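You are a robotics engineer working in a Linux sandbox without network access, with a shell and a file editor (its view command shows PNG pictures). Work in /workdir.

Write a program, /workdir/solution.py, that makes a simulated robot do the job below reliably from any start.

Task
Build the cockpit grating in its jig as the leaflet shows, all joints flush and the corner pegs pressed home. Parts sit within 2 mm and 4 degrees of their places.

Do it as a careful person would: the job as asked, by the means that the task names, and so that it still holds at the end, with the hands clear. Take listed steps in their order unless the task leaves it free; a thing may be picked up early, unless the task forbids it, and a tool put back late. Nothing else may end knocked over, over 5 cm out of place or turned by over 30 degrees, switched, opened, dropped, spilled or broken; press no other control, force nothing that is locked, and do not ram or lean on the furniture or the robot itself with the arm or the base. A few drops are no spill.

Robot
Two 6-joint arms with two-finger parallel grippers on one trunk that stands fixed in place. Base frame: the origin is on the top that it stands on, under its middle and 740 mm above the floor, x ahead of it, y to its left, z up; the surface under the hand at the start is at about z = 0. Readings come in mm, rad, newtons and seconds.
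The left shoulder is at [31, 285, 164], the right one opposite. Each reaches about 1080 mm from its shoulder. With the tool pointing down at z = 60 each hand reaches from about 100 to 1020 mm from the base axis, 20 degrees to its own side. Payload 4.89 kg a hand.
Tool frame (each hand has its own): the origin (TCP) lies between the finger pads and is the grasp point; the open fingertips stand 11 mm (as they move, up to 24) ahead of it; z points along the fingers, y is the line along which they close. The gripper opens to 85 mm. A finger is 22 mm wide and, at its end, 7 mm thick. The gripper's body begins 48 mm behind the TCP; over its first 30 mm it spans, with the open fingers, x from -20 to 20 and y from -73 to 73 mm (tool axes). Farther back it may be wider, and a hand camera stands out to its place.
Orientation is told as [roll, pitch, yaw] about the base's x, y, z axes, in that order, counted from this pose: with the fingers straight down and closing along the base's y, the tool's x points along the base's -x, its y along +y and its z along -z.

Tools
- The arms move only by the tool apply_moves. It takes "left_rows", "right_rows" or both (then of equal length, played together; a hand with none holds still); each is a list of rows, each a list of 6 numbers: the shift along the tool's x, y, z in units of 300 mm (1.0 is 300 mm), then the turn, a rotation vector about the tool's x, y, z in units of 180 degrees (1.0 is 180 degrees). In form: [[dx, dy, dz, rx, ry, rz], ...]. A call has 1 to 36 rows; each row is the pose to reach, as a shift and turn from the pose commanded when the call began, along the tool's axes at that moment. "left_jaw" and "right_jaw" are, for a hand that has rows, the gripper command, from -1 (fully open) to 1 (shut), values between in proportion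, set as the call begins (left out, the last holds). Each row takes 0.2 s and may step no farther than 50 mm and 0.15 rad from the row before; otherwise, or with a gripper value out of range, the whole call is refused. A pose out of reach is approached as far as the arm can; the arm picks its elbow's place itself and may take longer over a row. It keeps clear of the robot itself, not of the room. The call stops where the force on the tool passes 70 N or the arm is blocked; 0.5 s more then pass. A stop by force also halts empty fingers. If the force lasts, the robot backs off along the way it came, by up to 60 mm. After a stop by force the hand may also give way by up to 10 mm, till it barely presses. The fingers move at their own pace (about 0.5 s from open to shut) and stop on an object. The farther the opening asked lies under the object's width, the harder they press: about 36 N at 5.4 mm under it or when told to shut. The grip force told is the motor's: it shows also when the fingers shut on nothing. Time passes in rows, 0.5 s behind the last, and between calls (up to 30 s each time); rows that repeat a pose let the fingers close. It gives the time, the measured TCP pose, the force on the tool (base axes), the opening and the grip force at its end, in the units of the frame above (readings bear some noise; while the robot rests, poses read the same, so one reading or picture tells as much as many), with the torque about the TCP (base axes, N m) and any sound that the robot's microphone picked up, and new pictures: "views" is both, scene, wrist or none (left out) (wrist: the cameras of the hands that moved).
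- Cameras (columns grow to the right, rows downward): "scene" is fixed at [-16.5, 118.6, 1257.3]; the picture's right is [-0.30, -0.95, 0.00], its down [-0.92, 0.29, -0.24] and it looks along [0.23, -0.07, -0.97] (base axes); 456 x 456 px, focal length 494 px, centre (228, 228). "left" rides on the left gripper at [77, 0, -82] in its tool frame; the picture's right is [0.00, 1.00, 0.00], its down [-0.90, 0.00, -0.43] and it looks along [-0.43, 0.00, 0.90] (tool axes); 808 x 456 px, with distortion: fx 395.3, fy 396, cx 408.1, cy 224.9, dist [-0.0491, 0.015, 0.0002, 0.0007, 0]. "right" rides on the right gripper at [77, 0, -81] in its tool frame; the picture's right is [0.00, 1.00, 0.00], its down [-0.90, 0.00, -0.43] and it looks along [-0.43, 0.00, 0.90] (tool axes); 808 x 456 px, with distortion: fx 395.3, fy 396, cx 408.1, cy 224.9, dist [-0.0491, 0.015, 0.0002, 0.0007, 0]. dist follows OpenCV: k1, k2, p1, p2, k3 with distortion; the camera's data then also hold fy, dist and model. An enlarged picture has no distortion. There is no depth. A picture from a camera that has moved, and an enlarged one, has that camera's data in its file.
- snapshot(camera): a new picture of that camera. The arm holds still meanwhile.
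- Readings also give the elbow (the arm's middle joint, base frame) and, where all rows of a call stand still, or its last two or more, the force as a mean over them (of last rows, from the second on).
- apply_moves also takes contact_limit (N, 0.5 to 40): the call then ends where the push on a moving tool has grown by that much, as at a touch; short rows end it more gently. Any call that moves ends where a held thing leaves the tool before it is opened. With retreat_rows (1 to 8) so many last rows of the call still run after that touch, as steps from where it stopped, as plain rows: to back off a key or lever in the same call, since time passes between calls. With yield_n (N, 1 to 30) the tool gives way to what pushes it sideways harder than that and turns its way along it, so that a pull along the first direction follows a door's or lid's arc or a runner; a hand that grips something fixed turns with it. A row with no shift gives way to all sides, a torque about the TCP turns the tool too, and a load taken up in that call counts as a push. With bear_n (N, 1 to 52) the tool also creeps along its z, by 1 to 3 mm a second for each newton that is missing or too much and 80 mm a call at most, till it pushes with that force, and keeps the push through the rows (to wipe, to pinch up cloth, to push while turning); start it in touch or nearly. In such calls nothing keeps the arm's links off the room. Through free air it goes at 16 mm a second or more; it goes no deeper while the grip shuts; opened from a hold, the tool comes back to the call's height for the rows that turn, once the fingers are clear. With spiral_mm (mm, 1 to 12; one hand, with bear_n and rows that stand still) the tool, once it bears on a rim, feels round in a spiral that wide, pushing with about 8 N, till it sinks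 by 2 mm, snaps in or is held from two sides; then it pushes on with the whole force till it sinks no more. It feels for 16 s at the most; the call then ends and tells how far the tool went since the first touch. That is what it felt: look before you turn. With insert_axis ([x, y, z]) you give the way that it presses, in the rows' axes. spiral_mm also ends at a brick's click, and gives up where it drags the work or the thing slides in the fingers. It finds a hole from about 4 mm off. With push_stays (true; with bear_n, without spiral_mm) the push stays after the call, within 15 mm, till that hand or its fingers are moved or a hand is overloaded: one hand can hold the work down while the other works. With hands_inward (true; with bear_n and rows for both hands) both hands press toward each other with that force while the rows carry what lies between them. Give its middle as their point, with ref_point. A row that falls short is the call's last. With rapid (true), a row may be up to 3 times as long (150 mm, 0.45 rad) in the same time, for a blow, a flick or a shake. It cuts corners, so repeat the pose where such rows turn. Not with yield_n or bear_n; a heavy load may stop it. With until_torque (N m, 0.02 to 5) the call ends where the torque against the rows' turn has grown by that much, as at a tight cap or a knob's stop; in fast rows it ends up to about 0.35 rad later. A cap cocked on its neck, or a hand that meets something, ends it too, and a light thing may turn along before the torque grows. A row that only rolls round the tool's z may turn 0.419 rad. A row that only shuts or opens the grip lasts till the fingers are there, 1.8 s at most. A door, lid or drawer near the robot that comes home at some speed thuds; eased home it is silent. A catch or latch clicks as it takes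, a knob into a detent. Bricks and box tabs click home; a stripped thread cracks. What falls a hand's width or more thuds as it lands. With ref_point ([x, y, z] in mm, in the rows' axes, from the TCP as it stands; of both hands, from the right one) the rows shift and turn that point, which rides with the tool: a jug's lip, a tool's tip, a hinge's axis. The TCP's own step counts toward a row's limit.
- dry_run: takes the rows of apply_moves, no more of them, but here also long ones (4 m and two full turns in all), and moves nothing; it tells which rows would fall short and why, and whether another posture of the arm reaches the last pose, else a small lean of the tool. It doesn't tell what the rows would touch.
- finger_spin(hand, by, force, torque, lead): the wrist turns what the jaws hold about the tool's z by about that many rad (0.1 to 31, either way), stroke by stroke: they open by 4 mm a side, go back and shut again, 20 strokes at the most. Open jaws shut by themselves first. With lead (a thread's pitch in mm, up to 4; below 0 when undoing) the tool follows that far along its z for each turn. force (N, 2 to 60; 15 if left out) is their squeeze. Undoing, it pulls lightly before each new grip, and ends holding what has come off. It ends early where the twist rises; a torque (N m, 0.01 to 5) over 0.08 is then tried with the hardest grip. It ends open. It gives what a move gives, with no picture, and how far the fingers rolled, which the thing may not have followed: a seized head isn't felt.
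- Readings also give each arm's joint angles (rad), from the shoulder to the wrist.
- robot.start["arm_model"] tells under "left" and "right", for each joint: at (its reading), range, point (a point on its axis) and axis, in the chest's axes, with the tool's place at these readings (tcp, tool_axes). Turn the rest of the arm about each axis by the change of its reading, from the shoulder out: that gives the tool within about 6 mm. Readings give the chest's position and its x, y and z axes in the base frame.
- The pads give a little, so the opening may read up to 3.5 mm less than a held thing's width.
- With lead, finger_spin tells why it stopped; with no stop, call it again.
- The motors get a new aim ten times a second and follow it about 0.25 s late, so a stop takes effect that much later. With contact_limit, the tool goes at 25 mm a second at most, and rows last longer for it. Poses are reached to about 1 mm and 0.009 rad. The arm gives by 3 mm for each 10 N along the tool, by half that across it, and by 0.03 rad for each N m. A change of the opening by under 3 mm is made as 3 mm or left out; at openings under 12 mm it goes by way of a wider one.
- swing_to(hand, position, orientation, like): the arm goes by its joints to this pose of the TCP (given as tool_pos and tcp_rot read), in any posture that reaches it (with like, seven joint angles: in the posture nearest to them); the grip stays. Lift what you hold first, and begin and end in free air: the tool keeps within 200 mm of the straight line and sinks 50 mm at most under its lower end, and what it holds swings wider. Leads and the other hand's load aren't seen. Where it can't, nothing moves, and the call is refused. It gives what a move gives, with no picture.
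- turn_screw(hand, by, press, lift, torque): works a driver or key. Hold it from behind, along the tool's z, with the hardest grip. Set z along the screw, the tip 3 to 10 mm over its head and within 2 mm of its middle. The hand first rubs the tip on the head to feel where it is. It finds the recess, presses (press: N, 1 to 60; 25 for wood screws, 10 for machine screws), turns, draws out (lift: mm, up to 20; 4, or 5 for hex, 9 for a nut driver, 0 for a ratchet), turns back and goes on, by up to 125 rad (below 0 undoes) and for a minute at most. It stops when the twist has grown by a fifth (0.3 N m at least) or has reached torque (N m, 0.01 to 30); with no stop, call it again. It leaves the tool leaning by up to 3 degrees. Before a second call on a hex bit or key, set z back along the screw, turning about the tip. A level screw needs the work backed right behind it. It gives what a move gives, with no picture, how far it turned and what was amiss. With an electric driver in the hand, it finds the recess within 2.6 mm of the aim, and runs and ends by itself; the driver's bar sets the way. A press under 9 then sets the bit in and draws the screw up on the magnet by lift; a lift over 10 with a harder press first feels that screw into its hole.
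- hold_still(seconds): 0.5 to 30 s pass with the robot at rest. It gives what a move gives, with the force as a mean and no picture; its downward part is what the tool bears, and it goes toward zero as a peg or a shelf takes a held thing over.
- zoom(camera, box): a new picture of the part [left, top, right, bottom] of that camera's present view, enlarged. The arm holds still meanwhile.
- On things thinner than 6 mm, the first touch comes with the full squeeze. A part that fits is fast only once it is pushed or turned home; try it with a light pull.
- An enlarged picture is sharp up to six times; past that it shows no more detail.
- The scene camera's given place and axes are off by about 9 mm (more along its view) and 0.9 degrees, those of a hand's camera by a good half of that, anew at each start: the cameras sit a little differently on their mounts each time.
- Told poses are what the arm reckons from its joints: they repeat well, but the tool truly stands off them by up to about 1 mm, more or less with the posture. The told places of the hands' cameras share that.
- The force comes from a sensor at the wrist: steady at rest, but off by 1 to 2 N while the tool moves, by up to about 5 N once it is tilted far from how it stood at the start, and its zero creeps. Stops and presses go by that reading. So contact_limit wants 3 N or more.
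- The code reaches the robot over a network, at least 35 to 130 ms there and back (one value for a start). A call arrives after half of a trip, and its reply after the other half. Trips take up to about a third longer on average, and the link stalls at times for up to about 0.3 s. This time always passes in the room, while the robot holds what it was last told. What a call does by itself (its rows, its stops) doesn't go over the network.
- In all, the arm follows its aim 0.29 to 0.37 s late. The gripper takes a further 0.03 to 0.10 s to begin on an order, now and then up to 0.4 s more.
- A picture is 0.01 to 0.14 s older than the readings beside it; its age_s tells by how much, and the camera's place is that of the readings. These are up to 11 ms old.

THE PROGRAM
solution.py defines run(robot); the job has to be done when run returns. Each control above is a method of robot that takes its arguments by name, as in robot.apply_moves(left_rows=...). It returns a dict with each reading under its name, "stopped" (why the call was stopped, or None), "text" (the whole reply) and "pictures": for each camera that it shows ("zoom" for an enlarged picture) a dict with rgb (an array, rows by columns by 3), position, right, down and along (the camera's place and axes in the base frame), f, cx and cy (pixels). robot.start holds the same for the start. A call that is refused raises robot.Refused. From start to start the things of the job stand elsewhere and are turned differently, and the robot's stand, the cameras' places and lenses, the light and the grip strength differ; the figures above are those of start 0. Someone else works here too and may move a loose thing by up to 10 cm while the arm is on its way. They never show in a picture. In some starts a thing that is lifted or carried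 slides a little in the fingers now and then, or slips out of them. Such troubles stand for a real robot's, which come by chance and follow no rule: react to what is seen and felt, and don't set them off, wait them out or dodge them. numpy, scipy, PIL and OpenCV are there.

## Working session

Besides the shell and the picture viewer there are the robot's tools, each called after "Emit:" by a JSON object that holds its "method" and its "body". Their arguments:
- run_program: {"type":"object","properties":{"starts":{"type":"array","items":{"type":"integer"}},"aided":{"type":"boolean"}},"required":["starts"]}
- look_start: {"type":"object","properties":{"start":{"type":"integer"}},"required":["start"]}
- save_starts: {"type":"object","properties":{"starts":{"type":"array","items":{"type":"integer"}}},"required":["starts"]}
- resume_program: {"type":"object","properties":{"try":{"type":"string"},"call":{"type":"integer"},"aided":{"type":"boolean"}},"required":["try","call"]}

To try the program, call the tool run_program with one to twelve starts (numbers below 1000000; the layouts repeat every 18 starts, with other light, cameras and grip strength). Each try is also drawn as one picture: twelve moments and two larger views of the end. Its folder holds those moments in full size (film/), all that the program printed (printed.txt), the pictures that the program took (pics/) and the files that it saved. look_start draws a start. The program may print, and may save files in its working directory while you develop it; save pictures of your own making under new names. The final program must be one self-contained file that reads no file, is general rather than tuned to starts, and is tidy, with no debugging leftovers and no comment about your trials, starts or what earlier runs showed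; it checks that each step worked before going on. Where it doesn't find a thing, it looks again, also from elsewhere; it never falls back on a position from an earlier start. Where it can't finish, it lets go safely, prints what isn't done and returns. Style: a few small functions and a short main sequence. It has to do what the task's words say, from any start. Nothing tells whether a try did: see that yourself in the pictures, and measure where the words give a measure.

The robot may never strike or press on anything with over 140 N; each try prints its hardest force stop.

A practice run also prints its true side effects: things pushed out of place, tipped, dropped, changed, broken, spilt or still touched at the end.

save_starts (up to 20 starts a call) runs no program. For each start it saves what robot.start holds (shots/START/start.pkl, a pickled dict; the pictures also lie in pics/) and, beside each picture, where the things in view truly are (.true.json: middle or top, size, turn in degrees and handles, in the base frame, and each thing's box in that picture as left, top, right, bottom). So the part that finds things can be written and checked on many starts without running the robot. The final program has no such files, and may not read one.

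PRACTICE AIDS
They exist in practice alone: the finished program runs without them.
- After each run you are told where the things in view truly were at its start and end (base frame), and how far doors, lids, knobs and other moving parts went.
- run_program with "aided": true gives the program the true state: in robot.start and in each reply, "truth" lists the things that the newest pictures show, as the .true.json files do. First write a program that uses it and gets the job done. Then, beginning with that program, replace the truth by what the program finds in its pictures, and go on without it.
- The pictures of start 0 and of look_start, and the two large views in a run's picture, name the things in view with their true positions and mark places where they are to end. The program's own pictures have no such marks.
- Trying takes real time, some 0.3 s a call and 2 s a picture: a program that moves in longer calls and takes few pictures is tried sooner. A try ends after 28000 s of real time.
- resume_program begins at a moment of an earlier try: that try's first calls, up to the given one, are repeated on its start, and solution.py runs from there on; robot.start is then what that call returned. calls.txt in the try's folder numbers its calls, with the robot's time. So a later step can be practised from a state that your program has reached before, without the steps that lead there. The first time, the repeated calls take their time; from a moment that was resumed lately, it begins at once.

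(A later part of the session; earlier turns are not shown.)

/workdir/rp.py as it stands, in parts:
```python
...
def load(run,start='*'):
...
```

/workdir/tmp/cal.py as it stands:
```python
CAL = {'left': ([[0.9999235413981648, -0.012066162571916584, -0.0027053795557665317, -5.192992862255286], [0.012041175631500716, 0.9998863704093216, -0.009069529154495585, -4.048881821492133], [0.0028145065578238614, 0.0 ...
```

```bash
cd /workdir && cat src/b_see.py
```

```text
# ---------------------------------------------------------------- seeing

class View:
    """One picture of a hand's camera, freed of distortion."""

    def __init__(self, arm, picture):
        self.arm, self.hand, self.opening = arm, arm.pose, arm.opening
        self.lens = np.array([[picture["f"], 0, picture["cx"]],
                              [0, picture.get("fy", picture["f"]), picture["cy"]], [0, 0, 1]])
        rgb = picture["rgb"].astype(np.float32)
        if "dist" in picture:
            rgb = cv2.undistort(rgb, self.lens, np.asarray(picture["dist"], float))
        self.told = frame(*picture["position"])
        axes = np.c_[picture["right"], picture["down"], picture["along"]]
        self.told[:3, :3] = Rotation.from_matrix(axes).as_matrix()
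        rgb = cv2.GaussianBlur(rgb, (0, 0), 0.6)
        self.light = rgb.mean(axis=2)
        self.tint = -np.diff(np.log(rgb + 4), axis=2)

    @property
    def camera(self):
        return self.told @ self.arm.mount_error

    def pixels(self, pose, points):
        seen = carry(inv(self.camera) @ pose, points) @ self.lens.T
        return seen[:, :2] / np.maximum(seen[:, 2:], 5)

    def cover(self, pose, shape):
        """The pixels that a shape at this pose covers."""
        mask = np.zeros(self.light.shape, np.uint8)
        for corners in shape:
            hull = cv2.convexHull(np.int32(np.round(self.pixels(pose, corners) * 16)))
            cv2.fillConvexPoly(mask, hull, 1, shift=4)
        return mask > 0

    def clear(self, colour):
        """The pixels that neither the fingers nor the built parts of a colour take up."""
        inner, tip = self.opening / 2 - 1.5, -reach_of_tips(self.opening)
        fingers = [box(0, side * (inner + thick / 2), wide, thick, tip + low, tip + high)
                   for side in (-1, 1)
                   for wide, thick, low, high in ((25, 10, -1, 12), (25, 16, 8, 45), (34, 45, 40, 60))]
        built = [carry(self.arm.jig @ place, corners) for kind, place in self.arm.bench.built
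                 if kind.colour == colour for corners in kind.shape]
        mask = cv2.dilate(np.uint8(self.cover(np.eye(4), built)), np.ones((7, 7))) == 0
        mask &= ~self.cover(self.hand, fingers)
        mask[:4] = mask[-4:] = mask[:, :4] = mask[:, -4:] = False
        return mask

    def likeness(self, colour):
        """1 where a pixel has this colour, falling to 0 at any other known one."""
        if colour == "dark":
            return 1 - self.light / np.percentile(self.light, 90)
        own = np.float32(COLOURS[colour])
        off = self.tint - self.arm.mat_tint - own
        others = [np.float32(c) - own for name, c in COLOURS.items() if name != colour]
        return np.clip(1 - np.max([off @ c / (c @ c) for c in others], axis=0), 0, 1)


def sample(image, pixels):
    grid = np.float32(pixels).reshape(len(pixels), -1, 2)
    return cv2.remap(np.float32(image), grid, None, cv2.INTER_LINEAR).reshape(pixels.shape[:-1])


def outline(view, shape, pose, clear):
    """Points on the visible outline of a shape, and its outward normals in the picture."""
    points, normals = [np.zeros((0, 3))], [np.zeros((0, 2))]
    for corners in shape:
        pixels = view.pixels(pose, corners)
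        ring = cv2.convexHull(np.float32(pixels), returnPoints=False).ravel()
        sides = pixels[np.roll(ring, -1)] - pixels[ring]
        counts = np.diff(np.round(np.cumsum(norm(sides, axis=1)) / 3.5), prepend=0)
        for a, b, along, count in zip(ring, np.roll(ring, -1), sides, np.int32(counts.clip(0, 80))):
            if count:
                share = (np.arange(count)[:, None] + 1) / (count + 1)
                points.append(corners[a] + share * (corners[b] - corners[a]))
                normals.append(np.tile([along[1], -along[0]] / norm(along), (count, 1)))
    points, normals = np.concatenate(points), np.concatenate(normals)
    if not len(points):
        return points, normals
    pixels = view.pixels(pose, points)
    keep = sample(clear, pixels) > 0.9
    keep &= sample(view.cover(pose, shape), pixels + 2.5 * normals) < 0.1
    return points[keep], normals[keep]


Edges = namedtuple("Edges", "points normals pixels found")


def find_edges(view, shape, pose, likeness, clear, reach, swell):
    """Where the picture's likeness drops, within reach pixels of the shape's swollen outline."""
    points, normals = outline(view, shape, pose, clear)
    if not len(points):
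        return Edges(points, normals, normals, np.zeros(0, bool))
    pixels, span = view.pixels(pose, points) + swell * normals, max(6, int(reach))
    steps = np.arange(-4 * reach - 2 * span, 4 * reach + 2 * span + 1) / 4
    line = pixels[:, None] + steps[None, :, None] * normals[:, None]
    beside = normals[:, None, ::-1] * [1, -1]
    total = np.cumsum(np.mean([sample(likeness, line + k * beside) for k in (-1, 0, 1)], 0), 1)
    drop = (2 * total[:, span:-span] - total[:, :-2 * span] - total[:, 2 * span:]) / span
    steps = steps[span:-span] + 1 / 8
    drop *= sample(clear, line)[:, span:-span]
    best = np.argmax(drop * (1 - 0.3 * np.abs(steps) / reach), axis=1)
    peak = drop[np.arange(len(best)), best]
    weight = np.clip(drop - 0.5 * peak[:, None], 0, None) + 1e-9
    weight *= np.abs(steps - steps[best, None]) <= span / 4
    shift = weight @ steps / weight.sum(axis=1)
    found = (peak > 0.1) & (np.abs(shift) <= reach)
    return Edges(points, normals, pixels + shift[:, None] * normals, found)


def misfit(view, pose, edges):
    """How far the found edges lie from the outline, in pixels."""
    off = ((view.pixels(pose, edges.points) - edges.pixels) * edges.normals).sum(axis=1)
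    return np.where(edges.found, off, 0)


Fit = namedtuple("Fit", "kind pose points errors")


def fit(views, kind, pose, spread, reaches, colour=None):
    """Moves a pose, by about the spread, till the kind's outline lies on the pictures' edges.
    The errors tell how many pixels each point of the outline stays from an edge."""
    maps = [(view.likeness(colour or kind.colour), view.clear(kind.colour)) for view in views]
    change = np.zeros(7)  # in units of the spread, then the outline's swell in pixels

    def moved(c):
        return pose @ frame(*c[:6] * spread)

    def off(c):
        return np.concatenate([misfit(view, moved(c), edge) + c[6] * edge.found
                               for view, edge in zip(views, edges)])

    for reach in reaches:
        edges = [find_edges(view, kind.shape, moved(change), *pair, reach, change[6])
                 for view, pair in zip(views, maps)]
        slope = np.array([off(change + 0.01 * d) - off(change) for d in np.eye(7)]).T / 0.01
        for scale in (reach, reach / 3, reach / 5, reach / 5):
            error = off(change)
            weighted = slope.T * 2 / (1 + (error / scale) ** 2)
            change -= np.linalg.solve(weighted @ slope + np.eye(7), weighted @ error + change)
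    points, _, _, found = (np.concatenate(column) for column in zip(*edges))
    return Fit(kind, moved(change), points, np.where(found, np.abs(off(change)), np.inf))


def quality(match):
    """About the share of a fit's outline that lies right on edges."""
    return np.exp(-match.errors ** 2 / 2).sum() / (len(match.errors) + 5)


def agrees(match):
    """Whether both sides of a fit's outline lie on edges, and what is in view of its ends."""
    x, y, on_edge = *match.points[:, :2].T, match.errors < 2.2
    at_end = np.abs(x) > match.kind.length / 2 - 0.01 - (match.kind is PEG)
    ends = [on_edge[at_end & (x * sign > 0)] for sign in (-1, 1)]
    sides = [on_edge[~at_end & (y * sign > 0)] for sign in (-1, 1)]
    return (all(len(end) < 2 or end.mean() >= 0.4 for end in ends)
            and all(len(side) > 2 and side.mean() > 0.5 for side in sides))


def plan_view(views, colour, corner, size, cell):
    """A map of a colour in the plane z = 0 of the pose corner, from the steepest view of each
    cell; rows run along y. Cells that no view shows are NaN."""
    plan, steepest = np.full(size[::-1], np.nan, np.float32), np.zeros(size[::-1])
    x, y = np.meshgrid(np.arange(size[0]) * cell, np.arange(size[1]) * cell)
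    cells = np.c_[x.ravel(), y.ravel(), np.zeros(x.size)]
    for view in views:
        pixels = view.pixels(corner, cells).reshape(*x.shape, 2)
        eye = (inv(corner) @ view.camera)[:3, 3]
        steep = eye[2] / np.hypot(np.hypot(x - eye[0], y - eye[1]), eye[2])
        better = (sample(view.clear(colour), pixels) > 0.9) & (steep > np.maximum(steepest, 0.6))
        plan[better] = sample(view.likeness(colour), pixels)[better]
        steepest[better] = steep[better]
    return plan


def search(views, kind, centre, half):
    """Likely poses of things of a kind, level with a centre and within half (x, y) of it."""
    cell = 1.0 if kind is PEG else 2.0
    corner = frame(*centre[:3, 3] + [-half[0], -half[1], kind.height / 2])
    size = int(2 * half[0] / cell), int(2 * half[1] / cell)
    plan = plan_view(views, kind.colour, corner, size, cell)
    mask, unseen = np.uint8(plan > 0.5), np.isnan(plan)
    patches = mask | unseen & cv2.dilate(mask, np.ones((21, 21)))
    found = []
    for left, top, wide, high, area in cv2.connectedComponentsWithStats(patches)[2][1:]:
        if area * cell ** 2 > 0.4 * kind.length * kind.width:
            found += bars(np.float32(np.dstack([mask, ~unseen])), kind, cell,
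                          np.array([left + wide / 2, top + high / 2]), np.hypot(wide, high))
    poses = []
    for _, place, yaw in sorted(found, key=lambda bar: -bar[0]):
        pose = corner @ frame(*place * cell, -kind.height / 2, yaw=yaw)
        offsets = [np.abs((inv(other) @ pose)[:2, 3]) for other in poses]
        if not any(x < kind.length / 2 and y < kind.width for x, y in offsets):
            poses.append(pose)
    return poses


def bars(maps, kind, cell, middle, extent):
    """Rectangles of a kind's size that a colour fills, where it is seen, and does not run past:
    their score, place and yaw. The maps tell where the colour is, and what is seen."""
    def mean(image, length, width):
        return cv2.blur(image, (int(length / cell) | 1, int(width / cell) | 1))

    margin = 3 + kind.height / 5
    core = kind.width if kind is JIG else min(kind.width, kind.height)  # it may lie on its side
    side = int(extent + 4 * margin / cell)
    ends, sides = (int((size / 2 + margin + 2) / cell) for size in (kind.length, kind.width))
    for yaw in np.radians(np.arange(-90, 90, 10 if kind is PEG else 2)):
        turn = frame(yaw=yaw)[:2, :2]
        warp = np.c_[turn, middle - turn @ [side / 2, side / 2]]
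        mask, seen = cv2.split(cv2.warpAffine(maps, warp, (side, side),
                                              flags=cv2.WARP_INVERSE_MAP | cv2.INTER_LINEAR))
        across, along = mean(mask, 5, core), mean(mask, kind.length, 5)
        seen = np.maximum(mean(seen, kind.length, core), 0.5)
        score = (mean(mask, kind.length, core) / seen - 0.1 * (1 - seen)
                 - 0.5 * np.maximum(np.roll(across, ends, 1), np.roll(across, -ends, 1))
                 - 0.3 * (np.roll(along, sides, 0) + np.roll(along, -sides, 0)))
        if score.max() > 0.58:
            score = mean(score, 5, 5)
            peaks = (score > 0.56) & (score == cv2.dilate(score, np.ones((9, 9))))
            for row, column in np.argwhere(peaks):
                yield score[row, column], warp @ [column, row, 1], yaw


ANYHOW = np.array([6, 6, 8, 0.1, 0.08, 0.06])


def identify(views, kind, guess):
    """The best fit of a part near a guess, on whichever of its faces it lies."""
    matches = [fit(views, rolled(kind, quarters), guess, ANYHOW, (12, 8, 4, 2))
               for quarters in range(1 if kind is PEG else 4)]
    return max(matches, key=lambda match: quality(match) - 0.03 * bool(match.kind.roll))


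def likely(views, kind):
    """The few poses on the whole bench at which a thing of a kind most likely lies."""
    def rating(guess):
        nearest = sorted(views, key=lambda view: apart(view.camera, guess))[:3]
        return max(quality(identify([view], kind, guess)) for view in nearest)

    guesses = search(views, kind, frame(360), (330, 850))
    return (guesses if kind is JIG else sorted(guesses, key=rating, reverse=True))[:6]
```

```bash
cd /workdir && cat src/c_arm.py src/d_set.py
```

```text
# ---------------------------------------------------------------- moving

DOWN = 0.44  # the hand's pitch at which its camera looks straight down
TCP = np.zeros(3)
CAMERA = np.array([-77.0, 0.0, 82.0])
WRIST_OFFSET = 133.0  # how far the wrist stands beside the plane of the arm
NEAREST = 270.0  # to its own base that an upright hand can come
WIDE = 85.0


def reach_of_tips(opening):
    """How far the fingertips stand ahead of the TCP."""
    return float(np.interp(opening, [0, 20, 30, 40, 60, 85], [24.1, 24.1, 23.6, 22.6, 19, 10.8]))


def camera_at(x, y, z, pitch=DOWN, yaw=0.0):
    """The pose of a hand whose camera is at this place."""
    return frame(x, y, z, 0, pitch, yaw) @ frame(*-CAMERA)


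class Arm:
    def __init__(self, bench, robot, name):
        self.bench, self.robot, self.name = bench, robot, name
        self.base = np.array(robot.start["arm_model"][name]["point"][0][:2])
        self.side = np.sign(self.base[1])
        self.read(robot.start)
        self.aim, self.parking = self.pose, frame(-230, self.side * 780, 480, yaw=self.side)
        self.mount_error, self.mat_tint, self.jig, self.plan = np.eye(4), None, None, None
        self.text = ''  #D

    def read(self, reply):
        self.pose = frame(*reply[self.name + "_tool_pos"], *reply[self.name + "_tcp_rot"])
        self.opening = reply[self.name + "_grip_width"]
        self.force = np.array(reply[self.name + "_contact_force"])  #D

    def unwound(self, pose):
        """A pose's numbers, with the yaw counted within the range of the wrist."""
        *rest, yaw = numbers(pose)
        x, y = pose[:2, 3] - self.base
        heading = np.arctan2(y, x) + self.side * np.arcsin(min(1, WRIST_OFFSET / np.hypot(x, y)))
        return np.r_[rest, heading + (yaw - heading + np.pi) % (2 * np.pi) - np.pi]

    def path(self, goals, pivot, step, turn):
        """Poses a row apart, from the present aim through the goals. The pivot, a point in the
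        hand's frame, goes straight."""
        knots = [np.r_[carry(pose, pivot), self.unwound(pose)[3:]] for pose in (self.aim, *goals)]
        poses = []
        for here, goal in zip(knots, knots[1:]):
            count = int(max(norm((goal - here)[:3]) / step, norm((goal - here)[3:]) / turn)) + 1
            poses += [frame(*p) @ inv(frame(*pivot)) for p in np.linspace(here, goal, count + 1)[1:]]
        return poses

    def rows(self, poses):
        """The poses as rows: shifts and turns from the present aim, along the tool's axes."""
        rows = [np.zeros(6)]
        for step in inv(self.aim) @ poses:
            turn = Rotation.from_matrix(step[:3, :3]).as_rotvec() / np.pi
            if norm(turn - rows[-1][3:]) > 1:  # past half a turn
                turn *= 1 - 2 / norm(turn)
            rows.append(np.r_[step[:3, 3] / 300, turn])
        return {self.name + "_rows": (np.array(rows[1:]) * [-1, 1, -1, -1, 1, -1]).tolist()}

    def reaches(self, *goals, pivot=TCP):
        """Whether the arm could go through these goals."""
        try:
            reply = self.robot.dry_run(**self.rows(self.path(goals, pivot, 400, 0.8)))
        except self.robot.Refused as refusal:
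            P("refused", refusal)  #D
            return False
        if "every row is in reach" not in reply["text"]: P("  dry", self.name, reply["text"][27:150])  #D
        return "every row is in reach" in reply["text"]

    def play(self, poses, **options):
        """One call of rows. Gives why it was stopped, or None."""
        try:
            reply = self.robot.apply_moves(**self.rows(poses), **options)
        except self.robot.Refused as refusal:
            raise Trouble(f"a move was refused: {refusal}") from refusal
        self.read(reply)
        self.text = reply["text"]  #D
        lag = numbers(inv(poses[-1]) @ self.pose)
        self.aim = poses[-1] @ frame(*lag / 4) if norm(lag) < 2.5 else self.pose
        if reply["stopped"]:
            self.aim = self.pose
        return reply["stopped"]

    def go(self, *goals, pivot=TCP, step=45, opening=None):
        """Goes through the goals in free air, and sets the fingers as it begins."""
        goals = goals or [self.aim]
        jaw = {} if opening is None else {self.name + "_jaw": max(-1.0, 1 - opening / 42.6)}
        poses = self.path(goals, pivot, step, 0.11) + [goals[-1]] * 2
        for first in range(0, len(poses), 24):
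            leg = poses[first:first + 24]
            stopped = self.play(leg, **jaw)
            for _ in range(3):  # the arm may lag behind
                if not stopped and 2.5 < norm((self.pose - leg[-1])[:3, 3]) < 80:
                    stopped = self.play(self.path(leg[-1:] * 3, pivot, step, 0.11)[:36])
            if stopped or norm((self.pose - leg[-1])[:3, 3]) > 5:
                P(" held", self.pose, leg[-1], [l[:150] for l in self.text.split("\n") if self.name + "_joint" in l or not l.startswith(("left_", "right_", "time", "chest"))])  #D
                raise Trouble(f"the {self.name} arm was held up: {stopped or 'out of reach'}")

    def trim(self, goal):
        """Goes to a goal as closely as the arm's steps allow."""
        self.go(goal)
        for _ in range(3):
            off = self.unwound(goal) - self.unwound(self.pose)
            off *= np.abs(off) > [0.6, 0.6, 0.7, 0.006, 0.006, 0.005]
            if not off.any():
                break
            self.go(frame(*numbers(self.aim) + off))

    def sink(self, depth, force=5):
        """Goes straight down till it touches. Gives whether it did."""
        poses = self.path([above(self.aim, -depth)], TCP, max(4, depth / 30), 0.11)
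        return bool(self.play(poses + poses[-1:] * 2, contact_limit=force))

    def bear(self, force, rows=10, **options):
        """Presses straight down with this force."""
        down = self.aim[2, :3] * [1, -1, 1]
        return self.play([self.aim] * rows, bear_n=force, insert_axis=down.tolist(), **options)

    def way_to(self, goal):
        """Goals that take the empty hand up, round in front of its base, and down to a goal."""
        ends = [self.unwound(above(pose, max(0, 200 - pose[2, 3]))) for pose in (self.aim, goal)]
        knots = np.linspace(*ends, 2 + int(apart(self.aim, goal) / 150))
        for knot in knots[1:-1]:
            room = (NEAREST + 60) ** 2 - (knot[1] - self.base[1]) ** 2
            knot[0] = max(knot[0], self.base[0] + np.sqrt(room)) if room > 0 else knot[0]
        return [frame(*knot) for knot in knots] + [goal]

    def travel(self, goal, opening=WIDE):
        """Takes the empty hand to a goal. The fingers move only once they are clear of things."""
        if self.pose[2, 3] < 100:
            self.go(above(self.aim, 100 - self.pose[2, 3]))
        self.go(*self.way_to(goal), opening=opening)

    def park(self):
        if apart(self.aim, self.parking) > 5:
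            self.travel(self.parking)

    def look(self):
        return View(self, self.robot.snapshot(camera=self.name)["pictures"][self.name])

    def look_from(self, poses):
        """A view from the first of these poses that is in reach and clear of the leaflet."""
        for pose in poses:
            if pose[0, 3] < 630 and self.reaches(*self.way_to(pose)):
                self.travel(pose)
                return self.look()
        raise Trouble(f"the {self.name} hand can't get there to look")


# ---------------------------------------------------------------- getting to know the bench

class Bench:
    """The two arms, the latest pictures of the whole bench, and what is built so far."""

    def __init__(self, robot):
        self.arms = [Arm(self, robot, name) for name in ("left", "right")]
        self.built, self.views, self.surveys = [], [], 0
        self.hints, self.last_seen = {}, []

    def other(self, arm):
        return self.arms[arm is self.arms[0]]

    def use(self, arm):
        """Gives an arm the bench to itself."""
        self.other(arm).park()
        return arm

    def handiest(self, *poses):
        """The arms, the nearer one first, unless one of the poses is too near for it."""
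        def trouble(arm):
            nearest = min(norm(arm.base - pose[:2, 3]) for pose in poses)
            return nearest < NEAREST, nearest

        return sorted(self.arms, key=trouble)

    def survey(self):
        """Takes new pictures of the whole bench, from other places than the last time."""
        inward, lean = [(0, 0), (170, 0.1), (80, -0.08)][self.surveys % 3]
        self.views, self.hints, self.surveys = [], {}, self.surveys + 1
        for arm in self.arms:
            self.use(arm)
            views = [arm.look_from(camera_at(x + out, arm.side * (y - inward), 430, pitch + lean)
                                   for out in (0, 50, 100))
                     for x, y, pitch in ((450, 200, 0.15), (290, 200, DOWN),
                                         (290, 600, DOWN), (450, 600, 0.15))]
            arm.mat_tint = mat_tint(views)
            self.views += views

    def spots(self, kind):
        """Where to look for a part of a kind: first where the last survey shows one."""
        for again in (False, True, True):
            if again:
                self.survey()
            if kind.name not in self.hints:
                self.hints[kind.name] = likely(self.views, kind)
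            P(" hints", kind.name, *[h[:2, 3].round() for h in self.hints[kind.name]])  #D
            while self.hints.get(kind.name):
                yield self.hints[kind.name].pop(0)


def mat_tint(views):
    """The commonest tint among the greenish ones."""
    tints = np.concatenate([view.tint[::4, ::4][view.light[::4, ::4] > 40] for view in views])
    return np.median(tints[(tints[:, 0] < np.percentile(tints[:, 0], 40)) & (tints[:, 1] > 0)], 0)


def sight_jig(arm, guess, height):
    """Views of the jig from all round, each with the jig's pose as that view has it."""
    x, y = guess[:2, 3]
    spread = np.array([5, 5, 5, 0.01, 0.01, 0.02])
    for yaw, pitch, back, z in ((0, DOWN, -30, 340), (1.57, 0.1, 100, 260), (0, -0.3, 210, 200),
                                (-1.57, 0.1, 100, 260)):
        view = arm.look_from(camera_at(x - back * np.cos(a), y - back * np.sin(a), z + height, pitch, a)
                             for a in yaw - np.sign(yaw or arm.side) * np.array([0, 0.4, 0.8]))
        best = max((fit([view], JIG, frame(dx, dy) @ guess, spread, (14, 10, 6, 3, 2, 2), "dark")
                    for dx in (0, -10, 10) for dy in (0, -10, 10)), key=quality)
        P("  jig", quality(best), len(best.errors), inv(guess) @ best.pose)  #D
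        if quality(best) > 0.55 and len(best.errors) > 80:
            yield view, best.pose


def calibrate(arm, sights):
    """Finds the jig, and how the camera truly sits on the hand. Gives whether the views agree."""
    def poses(v):
        return frame(*v[:6]), frame(*v[6:9], yaw=v[9])

    def disagreement(v):
        error, jig = poses(v)
        offs = [numbers(inv(jig) @ view.told @ error @ inv(view.camera) @ pose)
                for view, pose in sights]
        return np.r_[(np.array(offs) * [1, 1, 1, 150, 150, 300]).ravel(), v[8] - PLATE_TOP]

    result = least_squares(disagreement, np.r_[np.zeros(6), numbers(sights[0][1])[[0, 1, 2, 5]]])
    P('cal', arm.name, len(sights), result.x[:3].round(1), result.x[6:].round(2), np.abs(result.fun).max().round(2))  #D
    if np.abs(result.fun).max() < 1.5:
        arm.mount_error, arm.jig = poses(result.x)
    return arm.jig is not None


def find_jig(bench, arm):
    """Lets an arm learn where the jig stands. The jig's x runs toward the robot's left."""
    for spot in bench.spots(JIG):
        guess = above(spot if spot[1, 0] > 0 else spot @ FLIP, PLATE_TOP)
        for height in (0, 40):
            sights = list(sight_jig(bench.use(arm), guess, height))
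            if len(sights) >= 3 and calibrate(arm, sights):
                bench.hints[JIG.name] = [above(arm.jig, -PLATE_TOP)]
                return
    raise Failure("the jig is not to be found")


# ---------------------------------------------------------------- finding a part

ON_THE_MAT = np.array([4, 4, 1.5, 0, 0, 0.06])
FROM_ABOVE = [(0, lean) for lean in (0, 0.15, -0.15, 0.3, -0.3, 0.45, 0.6)]

Sight = namedtuple("Sight", "view kind pose")


def look_at(arm, spot, leans, distance):
    """A view of a spot from the first of these leans (about x and y) that the arm reaches."""
    return arm.look_from(frame(*spot[:2, 3], 0, *lean) @ camera_at(15, 0, distance)
                         for lean in leans)


def on_the_mat(pose):
    return pose[2, 3] == 0


def over_the_jig(arm, points, margin=0.0):
    offsets = np.abs(carry(inv(arm.jig), points)[..., :2]) - margin
    return (offsets < [JIG.length / 2, JIG.width / 2]).all(axis=-1)


def settled(match):
    """A fit's pose without its roll, and exactly on the mat where it lies there."""
    middle = frame(z=match.kind.height / 2)
    x, y, z, _, pitch, yaw = numbers(match.pose @ middle)
    if heights(match.kind, match.pose).max() < match.kind.height + 6:
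        return frame(x, y, yaw=yaw)
    return frame(x, y, z, 0, pitch, yaw) @ inv(middle)


def examine(arm, kind, spot):
    """Looks for the part nearest to a spot from above, and then from its side, which shows on
    which face it lies and how high."""
    top = look_at(arm, spot, FROM_ABOVE, 400)
    guesses = [pose for z in (0, 18, GRATING_TOP)
               for pose in search([top], kind, frame(*spot[:2, 3], z), (260, 260))]
    guesses.sort(key=lambda pose: apart(pose, spot) - 150 * over_the_jig(arm, pose[:3, 3]))
    first = next((guess for guess in guesses if quality(identify([top], kind, guess)) > 0.6), None)
    if first is None:
        P(" nothing at", spot, top.no)  #D
        raise Trouble("nothing like it lies there")
    axis = np.array([1, 0]) if kind is PEG else first[:2, 0]
    away = np.sign((first - arm.jig)[:2, 3] @ [axis[1], -axis[0]])  # lest the jig hide it
    side = look_at(arm, first, [0.55 * way * axis + [0, lean] for lean in (0, 0.2, -0.2, 0.4)
                                for way in (away, -away)], 350)
    best = max((identify([top, side], kind, guess) for guess in guesses if apart(guess, first) < 40),
               key=quality)
    P(" examine", top.no, best.kind.roll, best.pose, quality(best), agrees(best))  #D
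    if not agrees(best) or quality(best) < 0.62:
        raise Trouble("something else lies there")
    return Sight(top, best.kind, settled(best))


def locate(bench, kind):
    """Finds a part of a kind: where one was last seen, if so, or else anywhere on the bench."""
    for spot in chain(bench.last_seen, bench.spots(kind)):
        for arm in sorted(bench.arms, key=lambda arm: norm(arm.base - spot[:2, 3])):
            with suppress(Trouble):
                sight = examine(bench.use(arm), kind, spot)
                bench.last_seen = [sight.pose]
                return sight
    raise Failure(f"no further {kind.name} is to be seen")
```

```bash
cd /workdir && cat src/e_plan.py src/f_take.py
```

```text
# ---------------------------------------------------------------- choosing how to carry a part

CARRY_HEIGHT = 55.0  # of a carried part's underside
PEG_PITCH = -0.38  # a lying peg is taken aslant, so that the hand can stand it up

# a part's pose where it lay, in the hand, and where it is to go
Plan = namedtuple("Plan", "arm kind part held slot")


def is_long(kind):
    return kind.length > 200


def hold(kind, lean, ahead, clear, yaw=0.0):
    """A part's pose in a hand that leans. The fingers' lowest edge stands clear above the
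    part's underside, and has the part's middle ahead of it."""
    edge = frame(11 * np.sign(lean), 0, -reach_of_tips(kind.width), pitch=-lean)
    return edge @ frame(ahead, 0, -clear, yaw=yaw)


def holds(kind):
    """Holds to build a part in: one of its ends is in the camera's view, and the fingers stay
    above the bars that it is to cross. A bar on the wrong face leaves room for the other hand."""
    if kind is PEG:
        return [hold(kind, PEG_PITCH, kind.length / 2 + 2, 0.7)]
    clear = kind.height - (15 if is_long(kind) else 6)
    return [hold(kind, 0, kind.length / 2 - end, clear)
            for end in ((68, 39) if kind.roll else (68, 39, kind.length - 38, 13))]


def loose_holds(kind):
    """Holds that only serve to take a part out of an awkward place."""
    leans, farthest = (0, 0.4, 0.8), kind.length // 2 - 39
    if kind is PEG:
        return [hold(kind, lean, ahead, 0.7, yaw) for lean in leans for ahead in (0, 8, -8)
                for yaw in np.radians(range(-60, 91, 30))]
    return [hold(kind, lean, ahead, 5) for lean in leans for ahead in range(-farthest, farthest + 1, 40)]


def span(plan):
    """The room that the part takes between the fingers."""
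    return np.ptp(carry(plan.held, np.concatenate(plan.kind.shape))[:, 1])


def finger_points(plan):
    """Points of the fingers as they stand open round the part."""
    opening = span(plan) + 8
    sections = [(z, 11, 8) for z in range(0, 26, 5)] + [(32, 13, 13), (39, 20, 22), (48, 20, 32)]
    return carry(plan.part @ inv(plan.held),
                 [(x * half, side * (opening / 2 + y * thick), z - reach_of_tips(opening))
                  for z, half, thick in sections
                  for x in (-1, -0.5, 0, 0.5, 1) for y in (0, 0.5, 1) for side in (-1, 1)])


def settings(arm, kind, place):
    """The poses to which an arm may bring a part: to its place in the jig, either way round,
    or, if it is on the wrong face, half tipped over to meet the other hand."""
    if kind.roll:
        meeting = frame(arm.jig[0, 3], 0, 130, roll=-arm.side * np.pi / 4)
        return [meeting @ turn for turn, quarters in ((np.eye(4), -arm.side), (FLIP, arm.side))
                if (kind.roll + quarters) % 4 != 2]
    slot = arm.jig @ place
    if kind is not PEG:
        return [slot, slot @ FLIP]
    middle = carry(slot, [0, 0, kind.height / 2])
    outward = np.arctan2(*(middle[:2] - arm.base)[::-1])
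    return [frame(*middle, 0, np.pi / 2, yaw) @ frame(z=-kind.height / 2)
            for yaw in np.radians([90, -90, 120, -120]) if np.cos(yaw - outward) > -0.3]


def route(plan, start):
    """The hand's poses that carry the part from a start to over its slot. It turns only abreast
    of the jig, midway between the robot and the leaflet, with a bar level or else the hand upright."""
    ends = [above(pose, max(15, CARRY_HEIGHT - heights(plan.kind, pose).min()))
            for pose in (start, plan.slot)]
    lean = 0 if plan.kind is PEG else -numbers(plan.held)[4]
    hands = [pose @ inv(plan.held) for pose in ends]
    abreast = [frame(plan.arm.jig[0, 3], pose[1, 3], max(end[2, 3] for end in ends),
                     0, lean, numbers(hand)[5]) @ frame(*-plan.held[:3, 3])
               for pose, hand in zip(ends, hands)]
    return [hands[0], *abreast, hands[1]]


def feasible(plan):
    """Whether the fingers keep clear of the jig, the hand of the leaflet, and the arm gets there."""
    arm, grip, points = plan.arm, plan.part @ inv(plan.held), finger_points(plan)
    in_the_jig = over_the_jig(arm, points, 1) & (points[:, 2] < GRATING_TOP)
    farthest = carry(grip, [CAMERA, (0, 0, 200)])[:, 0].max()
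    return (not (on_the_mat(plan.part) and in_the_jig.any())
            and farthest < max(grip[0, 3] + 30, arm.jig[0, 3] + 150)
            and arm.bench.use(arm).reaches(*arm.way_to(grip)))


def aimed(plan, slots, start, *first):
    """The plan with the slot that the hand turns least for, of those in reach, or None."""
    def turn(slot):
        here, there = (plan.arm.unwound(pose @ inv(plan.held)) for pose in (start, slot))
        return abs(there[5] - here[5])

    for slot in sorted(slots, key=turn):
        plan = plan._replace(slot=slot)
        if plan.arm.reaches(*first, *route(plan, start), slot @ inv(plan.held), pivot=plan.held[:3, 3]):
            return plan
    return None


def choose(sight, get_holds, get_slots, shunned, tolerance):
    """The best plan that can be carried out, or None. It grips where the fingers have room, and
    away from the shunned grips, which were tried before."""
    view = sight.view
    taken = (view.likeness("mat") < 0.5) & ~view.cover(sight.pose, sight.kind.shape) & view.clear("mat")
    taken = np.float32(taken & on_the_mat(sight.pose))

    def doubt(plan):
        points, grip = finger_points(plan), plan.part @ inv(plan.held)
        points = points[points[:, 2] < 25] * [1, 1, 0] + [0, 0, 10]
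        return (20 * sample(taken, view.pixels(np.eye(4), points)).mean()
                + 3 * sum(norm((grip - other)[:3] * [20, 20, 20, 1]) < 8 for other in shunned))

    def effort(plan):
        x, _, _, _, lean, skew = np.abs(numbers(inv(plan.held)))
        yaw = plan.arm.unwound(plan.part @ inv(plan.held))[5]
        return x / 40 + 2 * lean + np.sin(2 * skew) ** 2 + abs(yaw) / 10 + (plan.arm is not view.arm) / 2

    ways = (sight.kind, sight.pose), (rolled(sight.kind, 2 * sight.kind.roll), sight.pose @ FLIP)
    plans = [Plan(arm, kind, part, held, None) for arm in view.arm.bench.arms
             for kind, part in ways for held in get_holds(kind)]
    for plan in sorted(plans, key=lambda plan: doubt(plan) + effort(plan)):
        grip = plan.part @ inv(plan.held)
        if doubt(plan) < tolerance and feasible(plan):
            if plan := aimed(plan, get_slots(plan.arm, plan.kind), plan.part, *plan.arm.way_to(grip)):
                P(" plan", plan.arm.name, plan.part, numbers(inv(plan.held))[[0, 4, 5]].round(1), "doubt", doubt(plan), "slot", plan.slot @ inv(plan.held))  #D
                shunned.append(grip)
                return plan
    return None


def spare_places(bench):
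    """Places for a part in the free lanes abreast of the jig, next to it on either side."""
    bench.survey()
    x, y = bench.arms[0].jig[:2, 3]
    bare = (plan_view(bench.views, "mat", frame(x - 150, y - 750), (60, 300), 5) > 0.5).mean(axis=1)
    lanes = 5 * np.flatnonzero(np.convolve(bare > 0.95, np.ones(21), "same") == 21) - 750
    nearest = [min(side, key=abs) for side in (lanes[lanes < 0], lanes[lanes > 0]) if len(side)]
    P(" spare", nearest)  #D
    return [frame(x, y + lane) @ turn for lane in nearest for turn in (np.eye(4), FLIP)]


# ---------------------------------------------------------------- taking and carrying a part

def close_on(plan):
    """Shuts the fingers, and checks that the part is between them."""
    arm = plan.arm
    arm.plan = plan
    arm.go(opening=0)
    arm.go()
    P(" grip", arm.opening, arm.force)  #D
    if not plan.kind.width - 3.5 < arm.opening < span(plan) + 1.2:
        let_go(arm)
        raise Trouble("the fingers did not close on it")
    return plan


def take(plan):
    """Grips the part. Gives the plan with the part's pose and hold as they came out."""
    arm, kind, part = plan.arm, plan.kind, plan.part
    arm.travel(above(part @ inv(plan.held), 45), span(plan) + (8 if on_the_mat(part) else 14))
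    match = fit([arm.look()], kind, part, ON_THE_MAT, (12, 6, 3, 2))
    P(" hover", inv(part) @ match.pose, quality(match), agrees(match), len(LOG) - 1)  #D
    if agrees(match):
        part = above(match.pose, part[2, 3] - match.pose[2, 3])
    elif on_the_mat(part):
        raise Trouble("it is no longer where it was seen")
    grip = part @ inv(plan.held)
    arm.trim(above(grip, 24 if kind is PEG else 18))
    arm.sink(arm.pose[2, 3] - grip[2, 3], 6)
    held = inv(arm.pose) @ part
    P(" sunk", inv(plan.held) @ held)  #D
    if arm.pose[2, 3] - grip[2, 3] > (10 if is_long(kind) else 2):
        raise Trouble("the fingers find no room beside it")
    held = frame(held[0, 3], 0, held[2, 3], *numbers(plan.held)[3:])
    return close_on(plan._replace(part=arm.pose @ held, held=held))


def haul(plan):
    arm = plan.arm.bench.use(plan.arm)
    arm.go(*route(plan, arm.aim @ plan.held), pivot=plan.held[:3, 3], step=35)


def holding(arm):
    return arm.plan is not None and arm.opening > 5


def let_go(arm):
    """Opens the fingers and draws them off. The part is to be looked for where it was held."""
    plan, arm.plan = arm.plan, None
    arm.bench.last_seen = [arm.pose @ plan.held]
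    arm.go(opening=(arm.opening if arm.opening > 5 else span(plan)) + 8)
    arm.go(above(arm.aim, 45) if plan.kind is PEG else arm.aim @ frame(z=45))


def set_down(plan):
    """Carries the part to a slot on the mat and leaves it there."""
    haul(plan)
    plan.arm.go(above(plan.slot @ inv(plan.held), 15))
    plan.arm.sink(20)
    let_go(plan.arm)


def put_back(arm):
    """Empties a hand: a part that it still holds goes back to where it lay, or else straight down."""
    if holding(arm) and not holding(arm.bench.other(arm)):
        try:
            set_down(arm.plan._replace(slot=arm.plan.part))
        except Trouble:
            if holding(arm):
                arm.sink(160)
    if arm.plan:
        let_go(arm)


def shift(bench, sight, shunned):
    """Takes a part from where it lies awkwardly to a free place beside the jig."""
    slots = spare_places(bench)
    plan = choose(sight, loose_holds, lambda arm, kind: slots, shunned, np.inf)
    if plan is None:
        raise Trouble("neither arm reaches it")
    set_down(take(plan))


def hand_over(plan, place):
    """Passes a bar to the other hand, which grips its other two faces and so turns it by a
    quarter. Gives that hand's plan."""
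    giver, taker = plan.arm, plan.arm.bench.other(plan.arm)
    haul(plan)
    middle = giver.pose @ plan.held @ frame(z=plan.kind.height / 2)
    quarters = int(np.sign(numbers(middle)[3]))
    kind = rolled(plan.kind, quarters)
    kind = rolled(kind, 2 * kind.roll)
    part = middle @ frame(roll=-quarters * np.pi / 2) @ FLIP @ frame(z=-kind.height / 2)
    held = holds(kind)[not is_long(kind)]
    grip = taker.jig @ inv(giver.jig) @ part @ inv(held)
    taker.travel(grip @ frame(z=60), kind.width + 16)
    taker.trim(grip)
    P(" meet", giver.pose, taker.pose, taker.force)  #D
    taken = close_on(plan._replace(arm=taker, kind=kind, held=held))
    let_go(giver)
    giver.park()
    if plan := aimed(taken, settings(taker, kind, place), taker.aim @ held):
        return plan
    raise Trouble("the other arm does not reach its place")
```

```bash
cd /workdir && cat src/g_job.py src/dev.py src/x_res.py; cat rp.py
```

```text
# ---------------------------------------------------------------- building

IN_THE_HAND = np.array([5, 1.5, 1, 0.005, 0.015, 0.008])


def aim(plan):
    """Looks how the part sits in the hand, just over its slot. Gives the hand's pose that seats it."""
    arm, kind = plan.arm, plan.kind
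    near = above(plan.slot, 28) if kind is PEG else above(plan.slot, 24) @ frame(x=-12)
    arm.go(near @ inv(plan.held))
    view = arm.look()
    if not holding(arm):
        raise Trouble("it has slipped out of the fingers")
    match = fit([view], kind, arm.pose @ plan.held, IN_THE_HAND,
                (8, 5, 3, 2) if kind is PEG else (30, 12, 5, 3, 2))
    P(" inhand", inv(arm.pose @ plan.held) @ match.pose, quality(match), agrees(match), len(match.errors), view.no)  #D
    return plan.slot @ inv(inv(arm.pose) @ match.pose if quality(match) > 0.4 else plan.held)


def lay(arm, kind, seat):
    """Lowers a bar into the mouth of its slot. Gives whether nothing was in the way."""
    arm.go(above(seat, 24))
    arm.trim(above(seat, 10 if is_long(kind) else 13))
    P(" above", inv(seat) @ arm.pose)  #D
    arm.sink(14)
    P(" laid", inv(seat) @ arm.pose)  #D
    return arm.pose[2, 3] - seat[2, 3] < (6.3 if is_long(kind) else 9.8)


def stick(arm, kind, seat):
    """Pushes a peg into its hole as far as it goes lightly. Gives whether it went in."""
    arm.trim(above(seat, 21))
    P(" above", arm.pose[:3, 3] - seat[:3, 3])  #D
    arm.bear(12)
    for search_round in ({}, {"spiral_mm": 3}):
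        arm.bear(12, **search_round)
        P(" stuck", arm.pose[:3, 3] - seat[:3, 3], arm.force)  #D
        if arm.pose[2, 3] - seat[2, 3] < 8:
            return True
    return False


def insert(plan):
    """Carries a part to its slot, starts it there and lets it go."""
    haul(plan)
    for _ in range(3):
        seat = aim(plan)
        if (stick if plan.kind is PEG else lay)(plan.arm, plan.kind, seat):
            return let_go(plan.arm)
        plan.arm.go(above(plan.arm.aim, 20))
    raise Trouble("it does not go into its place")


def press(bench, kind, place):
    """Presses a part home with the shut fingers. Gives whether they felt it at its proper height."""
    ends = (-100, 100) if is_long(kind) else (-60, 60)
    points = [(-kind.length / 2, 0, kind.height / 2)] if kind is PEG else [(x, 0, 20) for x in ends]
    arm = bench.use(bench.handiest(*(bench.arms[0].jig @ place @ frame(*p) for p in points))[0])
    for point in carry(arm.jig @ place, points):
        top = frame(*point + [0, 0, reach_of_tips(0)], yaw=numbers(arm.aim)[5])
        (arm.travel if apart(arm.aim, top) > 250 else arm.go)(above(top, 22), opening=0)
        arm.sink(28, 4 if kind is PEG else 8)
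        P(" press", arm.pose[2, 3] - top[2, 3])  #D
        for force in (32, 45) if kind is PEG else (15, 30):
            if arm.pose[2, 3] - top[2, 3] > (0 if kind is PEG else 1.0):
                arm.bear(force)
                P("  bear", arm.pose[2, 3] - top[2, 3], arm.force, "snap" in arm.text)  #D
        proud = arm.pose[2, 3] - top[2, 3]
        arm.go(above(top, 22))
        if kind is PEG and proud > 0.3:
            raise Trouble(f"it still stands {proud:.0f} mm too high")
        if not -4 < proud < 1:
            P("TROUBLE proud", proud)  #D
            return False
    return True


def seated(sight, place):
    """Whether a bar that is seen already lies in its slot."""
    slot = inv(sight.view.arm.jig @ place) @ sight.pose
    off = np.abs(carry(slot, [(-100, 0, 0), (100, 0, 0)])[:, 1:]).max()
    return not sight.kind.roll and off < 3 and abs(slot[0, 3]) < 5


def bring(bench, kind, place, shunned):
    """Finds a part and takes it to its place. Gives False if it only got it part of the way."""
    sight = locate(bench, kind)
    if seated(sight, place):
        return True
    plan = choose(sight, holds, lambda arm, kind: settings(arm, kind, place), shunned, 6)
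    if plan is None:
        shift(bench, sight, shunned)
        return False
    plan = take(plan)
    while plan.kind.roll:
        plan = hand_over(plan, place)
    insert(plan)
    return True


def build(bench, kind, place):
    """Sets a part home at its place. Where a step fails, it finds the part anew."""
    bench.last_seen, shunned, started = [], [], False
    for _ in range(12):
        try:
            started = started or bring(bench, kind, place, shunned)
            if started and press(bench, kind, place):
                bench.built.append((kind, place))
                return
            started = False
        except Trouble as trouble:
            print(f"{kind.name}: {trouble}")
            P("TROUBLE", trouble, len(LOG), [a.text[:12] for a in bench.arms])  #D
            for arm in bench.arms:
                put_back(arm)
    raise Failure(f"the {kind.name} can't be set in its place")


def prepare(bench):
    """Draws the hands back from the leaflet, and finds the jig with both."""
    for arm in bench.arms:
        x, y = arm.pose[:2, 3]
        arm.go(frame(min(x, 500), arm.side * max(arm.side * y, 100), 330))
    bench.survey()
    for arm in reversed(bench.arms):
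        find_jig(bench, arm)


def run(robot):
    bench = Bench(robot)
    try:
        prepare(bench)
        for kind, place in LEAFLET:
            P(kind.name, place[:2, 3])  #D
            build(bench, kind, place)
        print("The grating is built.")
    except (Trouble, Failure) as reason:
        missing = ", ".join(kind.name for kind, _ in LEAFLET[len(bench.built):])
        print(f"Stopped, as {reason}. Not built in: {missing}.")
    for arm in bench.arms:
        with suppress(Trouble):
            put_back(arm)
            arm.park()

import pickle as _pk, time as _tm
np.set_printoptions(suppress=True, precision=3, linewidth=170)
LOG = []
_OUT = open('dbg.txt', 'w')
def P(*a):
    print(*[(numbers(x) * [1, 1, 1, 57.3, 57.3, 57.3]).round(1) if isinstance(x, np.ndarray) and x.shape == (4, 4)
            else round(float(x), 2) if isinstance(x, (float, np.floating)) else x for x in a], file=_OUT, flush=True)
_vi = View.__init__
def _init(self, arm, picture):
    _vi(self, arm, picture)
    import sys
    self.no = len(LOG)
    who = [sys._getframe(k).f_code.co_name for k in (2, 3, 4)]
    LOG.append(dict(pic=picture, name=arm.name, hand=arm.pose, opening=arm.opening, who=who, arm=arm,
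                    jig=arm.jig, err=arm.mount_error, built=len(arm.bench.built)))
View.__init__ = _init
_run = run
def run(robot):
    t = _tm.time()
    try:
        _run(robot)
    finally:
        for e in LOG:
            a = e.pop('arm'); e.update(mount_error=a.mount_error, mat_tint=a.mat_tint, jig=a.jig, base=a.base)
        _pk.dump(LOG, open('log.pkl', 'wb'))
        print('real', round(_tm.time() - t), 'pics', len(LOG))

def mk(robot, cal, built=0):
    robot.start.setdefault("arm_model", {"left": {"point": [[60., 420., 0]]}, "right": {"point": [[60., -420., 0]]}})
    bench = Bench(robot)
    bench.built += LEAFLET[:built]
    for a in bench.arms:
        a.mount_error, a.mat_tint, a.jig = (np.array(x) for x in cal[a.name])
    return bench
import pickle, glob, types, numpy as np, cv2, sys
from PIL import Image
exec(''.join(open(f).read() for f in sorted(glob.glob('/workdir/src/[a-m]_*.py'))))
np.set_printoptions(suppress=True, precision=3, linewidth=170)
def P(*a): print(*[(numbers(x)*[1,1,1,57.3,57.3,57.3]).round(1) if isinstance(x,np.ndarray) and x.shape==(4,4) else round(float(x),2) if isinstance(x,(float,np.floating)) else x for x in a])
def load(run,start='*'):
    d=glob.glob(f'/workdir/runs/{run:03d}_start{start}')[0]
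    L=pickle.load(open(d+'/log.pkl','rb')); arms={}; V=[]
    for e in L:
        a=arms.setdefault(e['name'],types.SimpleNamespace(name=e['name'],mount_error=e['mount_error'],mat_tint=e['mat_tint'],jig=e['jig'],base=e['base']))
        a=types.SimpleNamespace(**vars(a)); a.bench=types.SimpleNamespace(built=LEAFLET[:e.get('built',0)]); a.pose,a.opening=e['hand'],e['opening']
        v=View(a,e['pic']); v.no=len(V); v.who=e['who']; v.e=e
        p=e['pic']; v.rgb=cv2.undistort(p['rgb'],v.lens,np.asarray(p['dist'],float)) if 'dist' in p else p['rgb']; V.append(v)
    return V
def draw(v,fits=(),mask=True):
    im=v.rgb.copy()
    if mask:
        c,_=cv2.findContours(np.uint8(v.clear(fits[0].kind.colour if fits else 'mat')),cv2.RETR_LIST,cv2.CHAIN_APPROX_NONE); cv2.drawContours(im,c,-1,(0,120,255),1)
    for _,pose,pts,err in fits:
        ok=err<2.2
        if len(pts):
            for u,o in zip(v.pixels(pose,pts),ok): cv2.circle(im,(int(u[0]*16),int(u[1]*16)),14,(0,255,0) if o else (255,0,255),-1,cv2.LINE_AA,4)
    return im
def mont(ims,name='tmp/a.png',c=2,s=1):
    ims=[cv2.resize(i if i.ndim==3 else np.dstack([i]*3),None,fx=s,fy=s,interpolation=cv2.INTER_AREA) for i in ims]
    h=max(i.shape[0] for i in ims); w=max(i.shape[1] for i in ims)
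    W=Image.new('RGB',(w*c,h*((len(ims)+c-1)//c)))
    for k,im in enumerate(ims): W.paste(Image.fromarray(np.uint8(np.clip(im,0,255))),(w*(k%c),h*(k//c)))
    W.save(name)
```

```bash
cd /workdir && ls; ls runs | tail -20; cat lay.py; cat cal.py; ls shots | tr '\n' ' '; ls runs/033_start8 runs/033_start8/film
```

```text
__pycache__
base.py
cal.py
col.py
geo.py
jigfit.py
lay.py
mk.sh
old
pics
rp.py
runs
shots
sm.sh
solution.py
src
start0
t.py
tmp
tr.py
025_start3
026_start0
027_start0
028_start0
029_start3
030_start10
030_start11
030_start12
030_start7
030_start8
030_start9
031_start9
032_start7
033_start10
033_start11
033_start12
033_start5
033_start8
033_start9
034_start8
from tr import *
import json
def things(s):
    T={}
    for f in glob.glob(f'shots/{s}/pics/*.true.json'):
        J=json.load(open(f)); J=J if isinstance(J,list) else J.get('things',J)
        for x in J: T[(x['name'],*x['centre'])]=x
    return list(T.values())
ims=[]
S=0.3
def px(p): return np.int32(np.round(np.c_[(900-p[:,1])*S,(850-p[:,0])*S]))
for s in range(18):
    im=np.full((int(950*S),int(1800*S),3),255,np.uint8)
    for k,p in truth(s):
        c={'mahogany':(120,0,0),'teak':(200,120,0),'ash':(0,0,255)}[k.colour]
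        q=carry(p,[(a*k.length/2,b*k.width/2,0) for a,b in ((1,1),(1,-1),(-1,-1),(-1,1))])
        cv2.fillConvexPoly(im,px(q),c)
        if k is PEG: cv2.circle(im,tuple(px(p[None,:3,3])[0].tolist()),8,(255,0,255),1)
    for x in things(s):
        if x['name'] in('leaflet','bar clamp'):
            p=frame(*x['centre'][:2],0,yaw=np.radians(x['yaw']))
            q=carry(p,[(a*x['size'][0]/2,b*x['size'][1]/2,0) for a,b in ((1,1),(1,-1),(-1,-1),(-1,1))])
            cv2.polylines(im,[px(q)],True,(0,0,0))
    for y in (420,-420):
        cv2.circle(im,tuple(px(np.array([[60,y]]))[0].tolist()),int(75*S),(0,0,0),1)
        cv2.circle(im,tuple(px(np.array([[60,y]]))[0].tolist()),int(250*S),(0,200,0),1)
    cv2.circle(im,tuple(px(np.array([[0,0]]))[0].tolist()),int(50*S),(0,0,0),1)
    cv2.putText(im,str(s),(5,20),0,0.7,(0,0,0),2)
    cv2.rectangle(im,(0,0),(im.shape[1]-1,im.shape[0]-1),(0,0,0))
    ims.append(im)
mont(ims,c=3)
import pickle,glob,sys
d=glob.glob(f'/workdir/runs/{int(sys.argv[1]):03d}_start{sys.argv[2] if len(sys.argv)>2 else "*"}')[0]
L=pickle.load(open(d+'/log.pkl','rb'))
print('CAL =',{e['name']:(e['mount_error'].tolist(),e['mat_tint'].tolist(),e['jig'].tolist()) for e in L})
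if len(sys.argv)>3:  # call number of picture no
    print('call',[l for l in open(d+'/calls.txt') if 'snapshot' in l][int(sys.argv[3])],file=sys.stderr)
0 1 10 100 101 102 103 104 105 106 107 108 109 11 110 111 112 113 114 115 116 117 118 119 12 13 14 15 16 17 2 200 201 202 203 204 205 206 207 208 209 210 211 212 213 214 215 216 217 218 219 3 4 5 6 7 8 9 runs/033_start8:
calls.txt
dbg.txt
film
film.png
log.pkl
pics
printed.txt
solution.py

runs/033_start8/film:
00_0s.png
01_75s.png
02_135s.png
03_269s.png
04_520s.png
05_807s.png
06_1009s.png
07_1385s.png
08_1900s.png
09_2460s.png
10_2732s.png
11_3036s.png
```

View /workdir/start0/pics/000_scene.png

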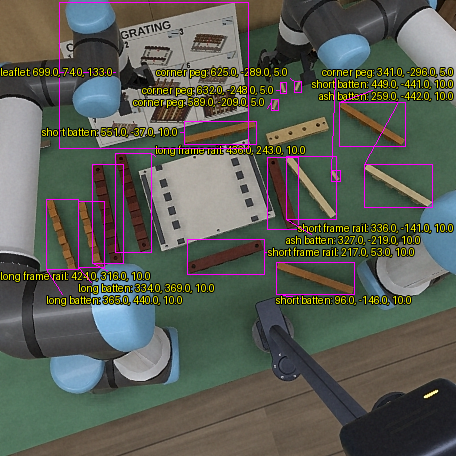

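```bash
cd /workdir && python3 lay.py && cat tr.py && python3 - <<'E'
import json,glob
for s in (0,3):
    T={}
    for f in glob.glob(f'shots/{s}/pics/*.true.json'):
        J=json.load(open(f)); J=J if isinstance(J,list) else J.get('things',J)
        for x in J: T[(x['name'],*x['centre'])]=x
    for k,x in T.items():
        if not any(w in x['name'] for w in ('rail','batten','corner peg')): print(s,{a:b for a,b in x.items() if a!='box'})
E
```

```text
from rp import *
import re,json
K={'long frame rail':LONG_RAIL,'long batten':LONG_BATTEN,'short frame rail':SHORT_RAIL,'short batten':SHORT_BATTEN,'ash batten':ASH_BATTEN,'corner peg':PEG}
def truth(s):
    T={}
    for f in glob.glob(f'shots/{s}/pics/*.true.json'):
        J=json.load(open(f)); J=J if isinstance(J,list) else J.get('things',J)
        for x in J:
            if x['name'] in K: T[(x['name'],*x['centre'])]=(K[x['name']],frame(*x['centre'][:2],0,yaw=np.radians(x['yaw']+90*(x['name']=='corner peg'))))
    return list(T.values())
if __name__=='__main__':
  for run,s in [(17,0),(9,14)]+[(20,k) for k in range(1,7)]:
    V=load(run,s)[:8]
    for nm in ('left','right'):
        W=[v for v in V if v.arm.name==nm]; out={}
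        for k,p in truth(s):
            if k is PEG: continue
            for v in W:
                m=cv2.erode(np.uint8(v.cover(p,[box(0,0,k.length-30,4,19,20)])&v.clear()),np.ones((1,1)))>0
                if m.sum()>100: out.setdefault(k.colour,[]).append(np.r_[np.median(v.tint[m],0)-v.arm.mat_tint,np.median(v.light[m])/100])
        v=W[0]
        print(s,nm[0],np.round(v.arm.mat_tint,2),{c:np.median(o,0).round(2).tolist() for c,o in sorted(out.items())})
0 {'name': 'leaflet', 'centre': [699.0, 74.0, 133.0], 'size': [420.0, 193.0, 265.0], 'yaw': -93.0, 'tilt': 0, 'foot_top_z': [0.0, 265.0]}
```

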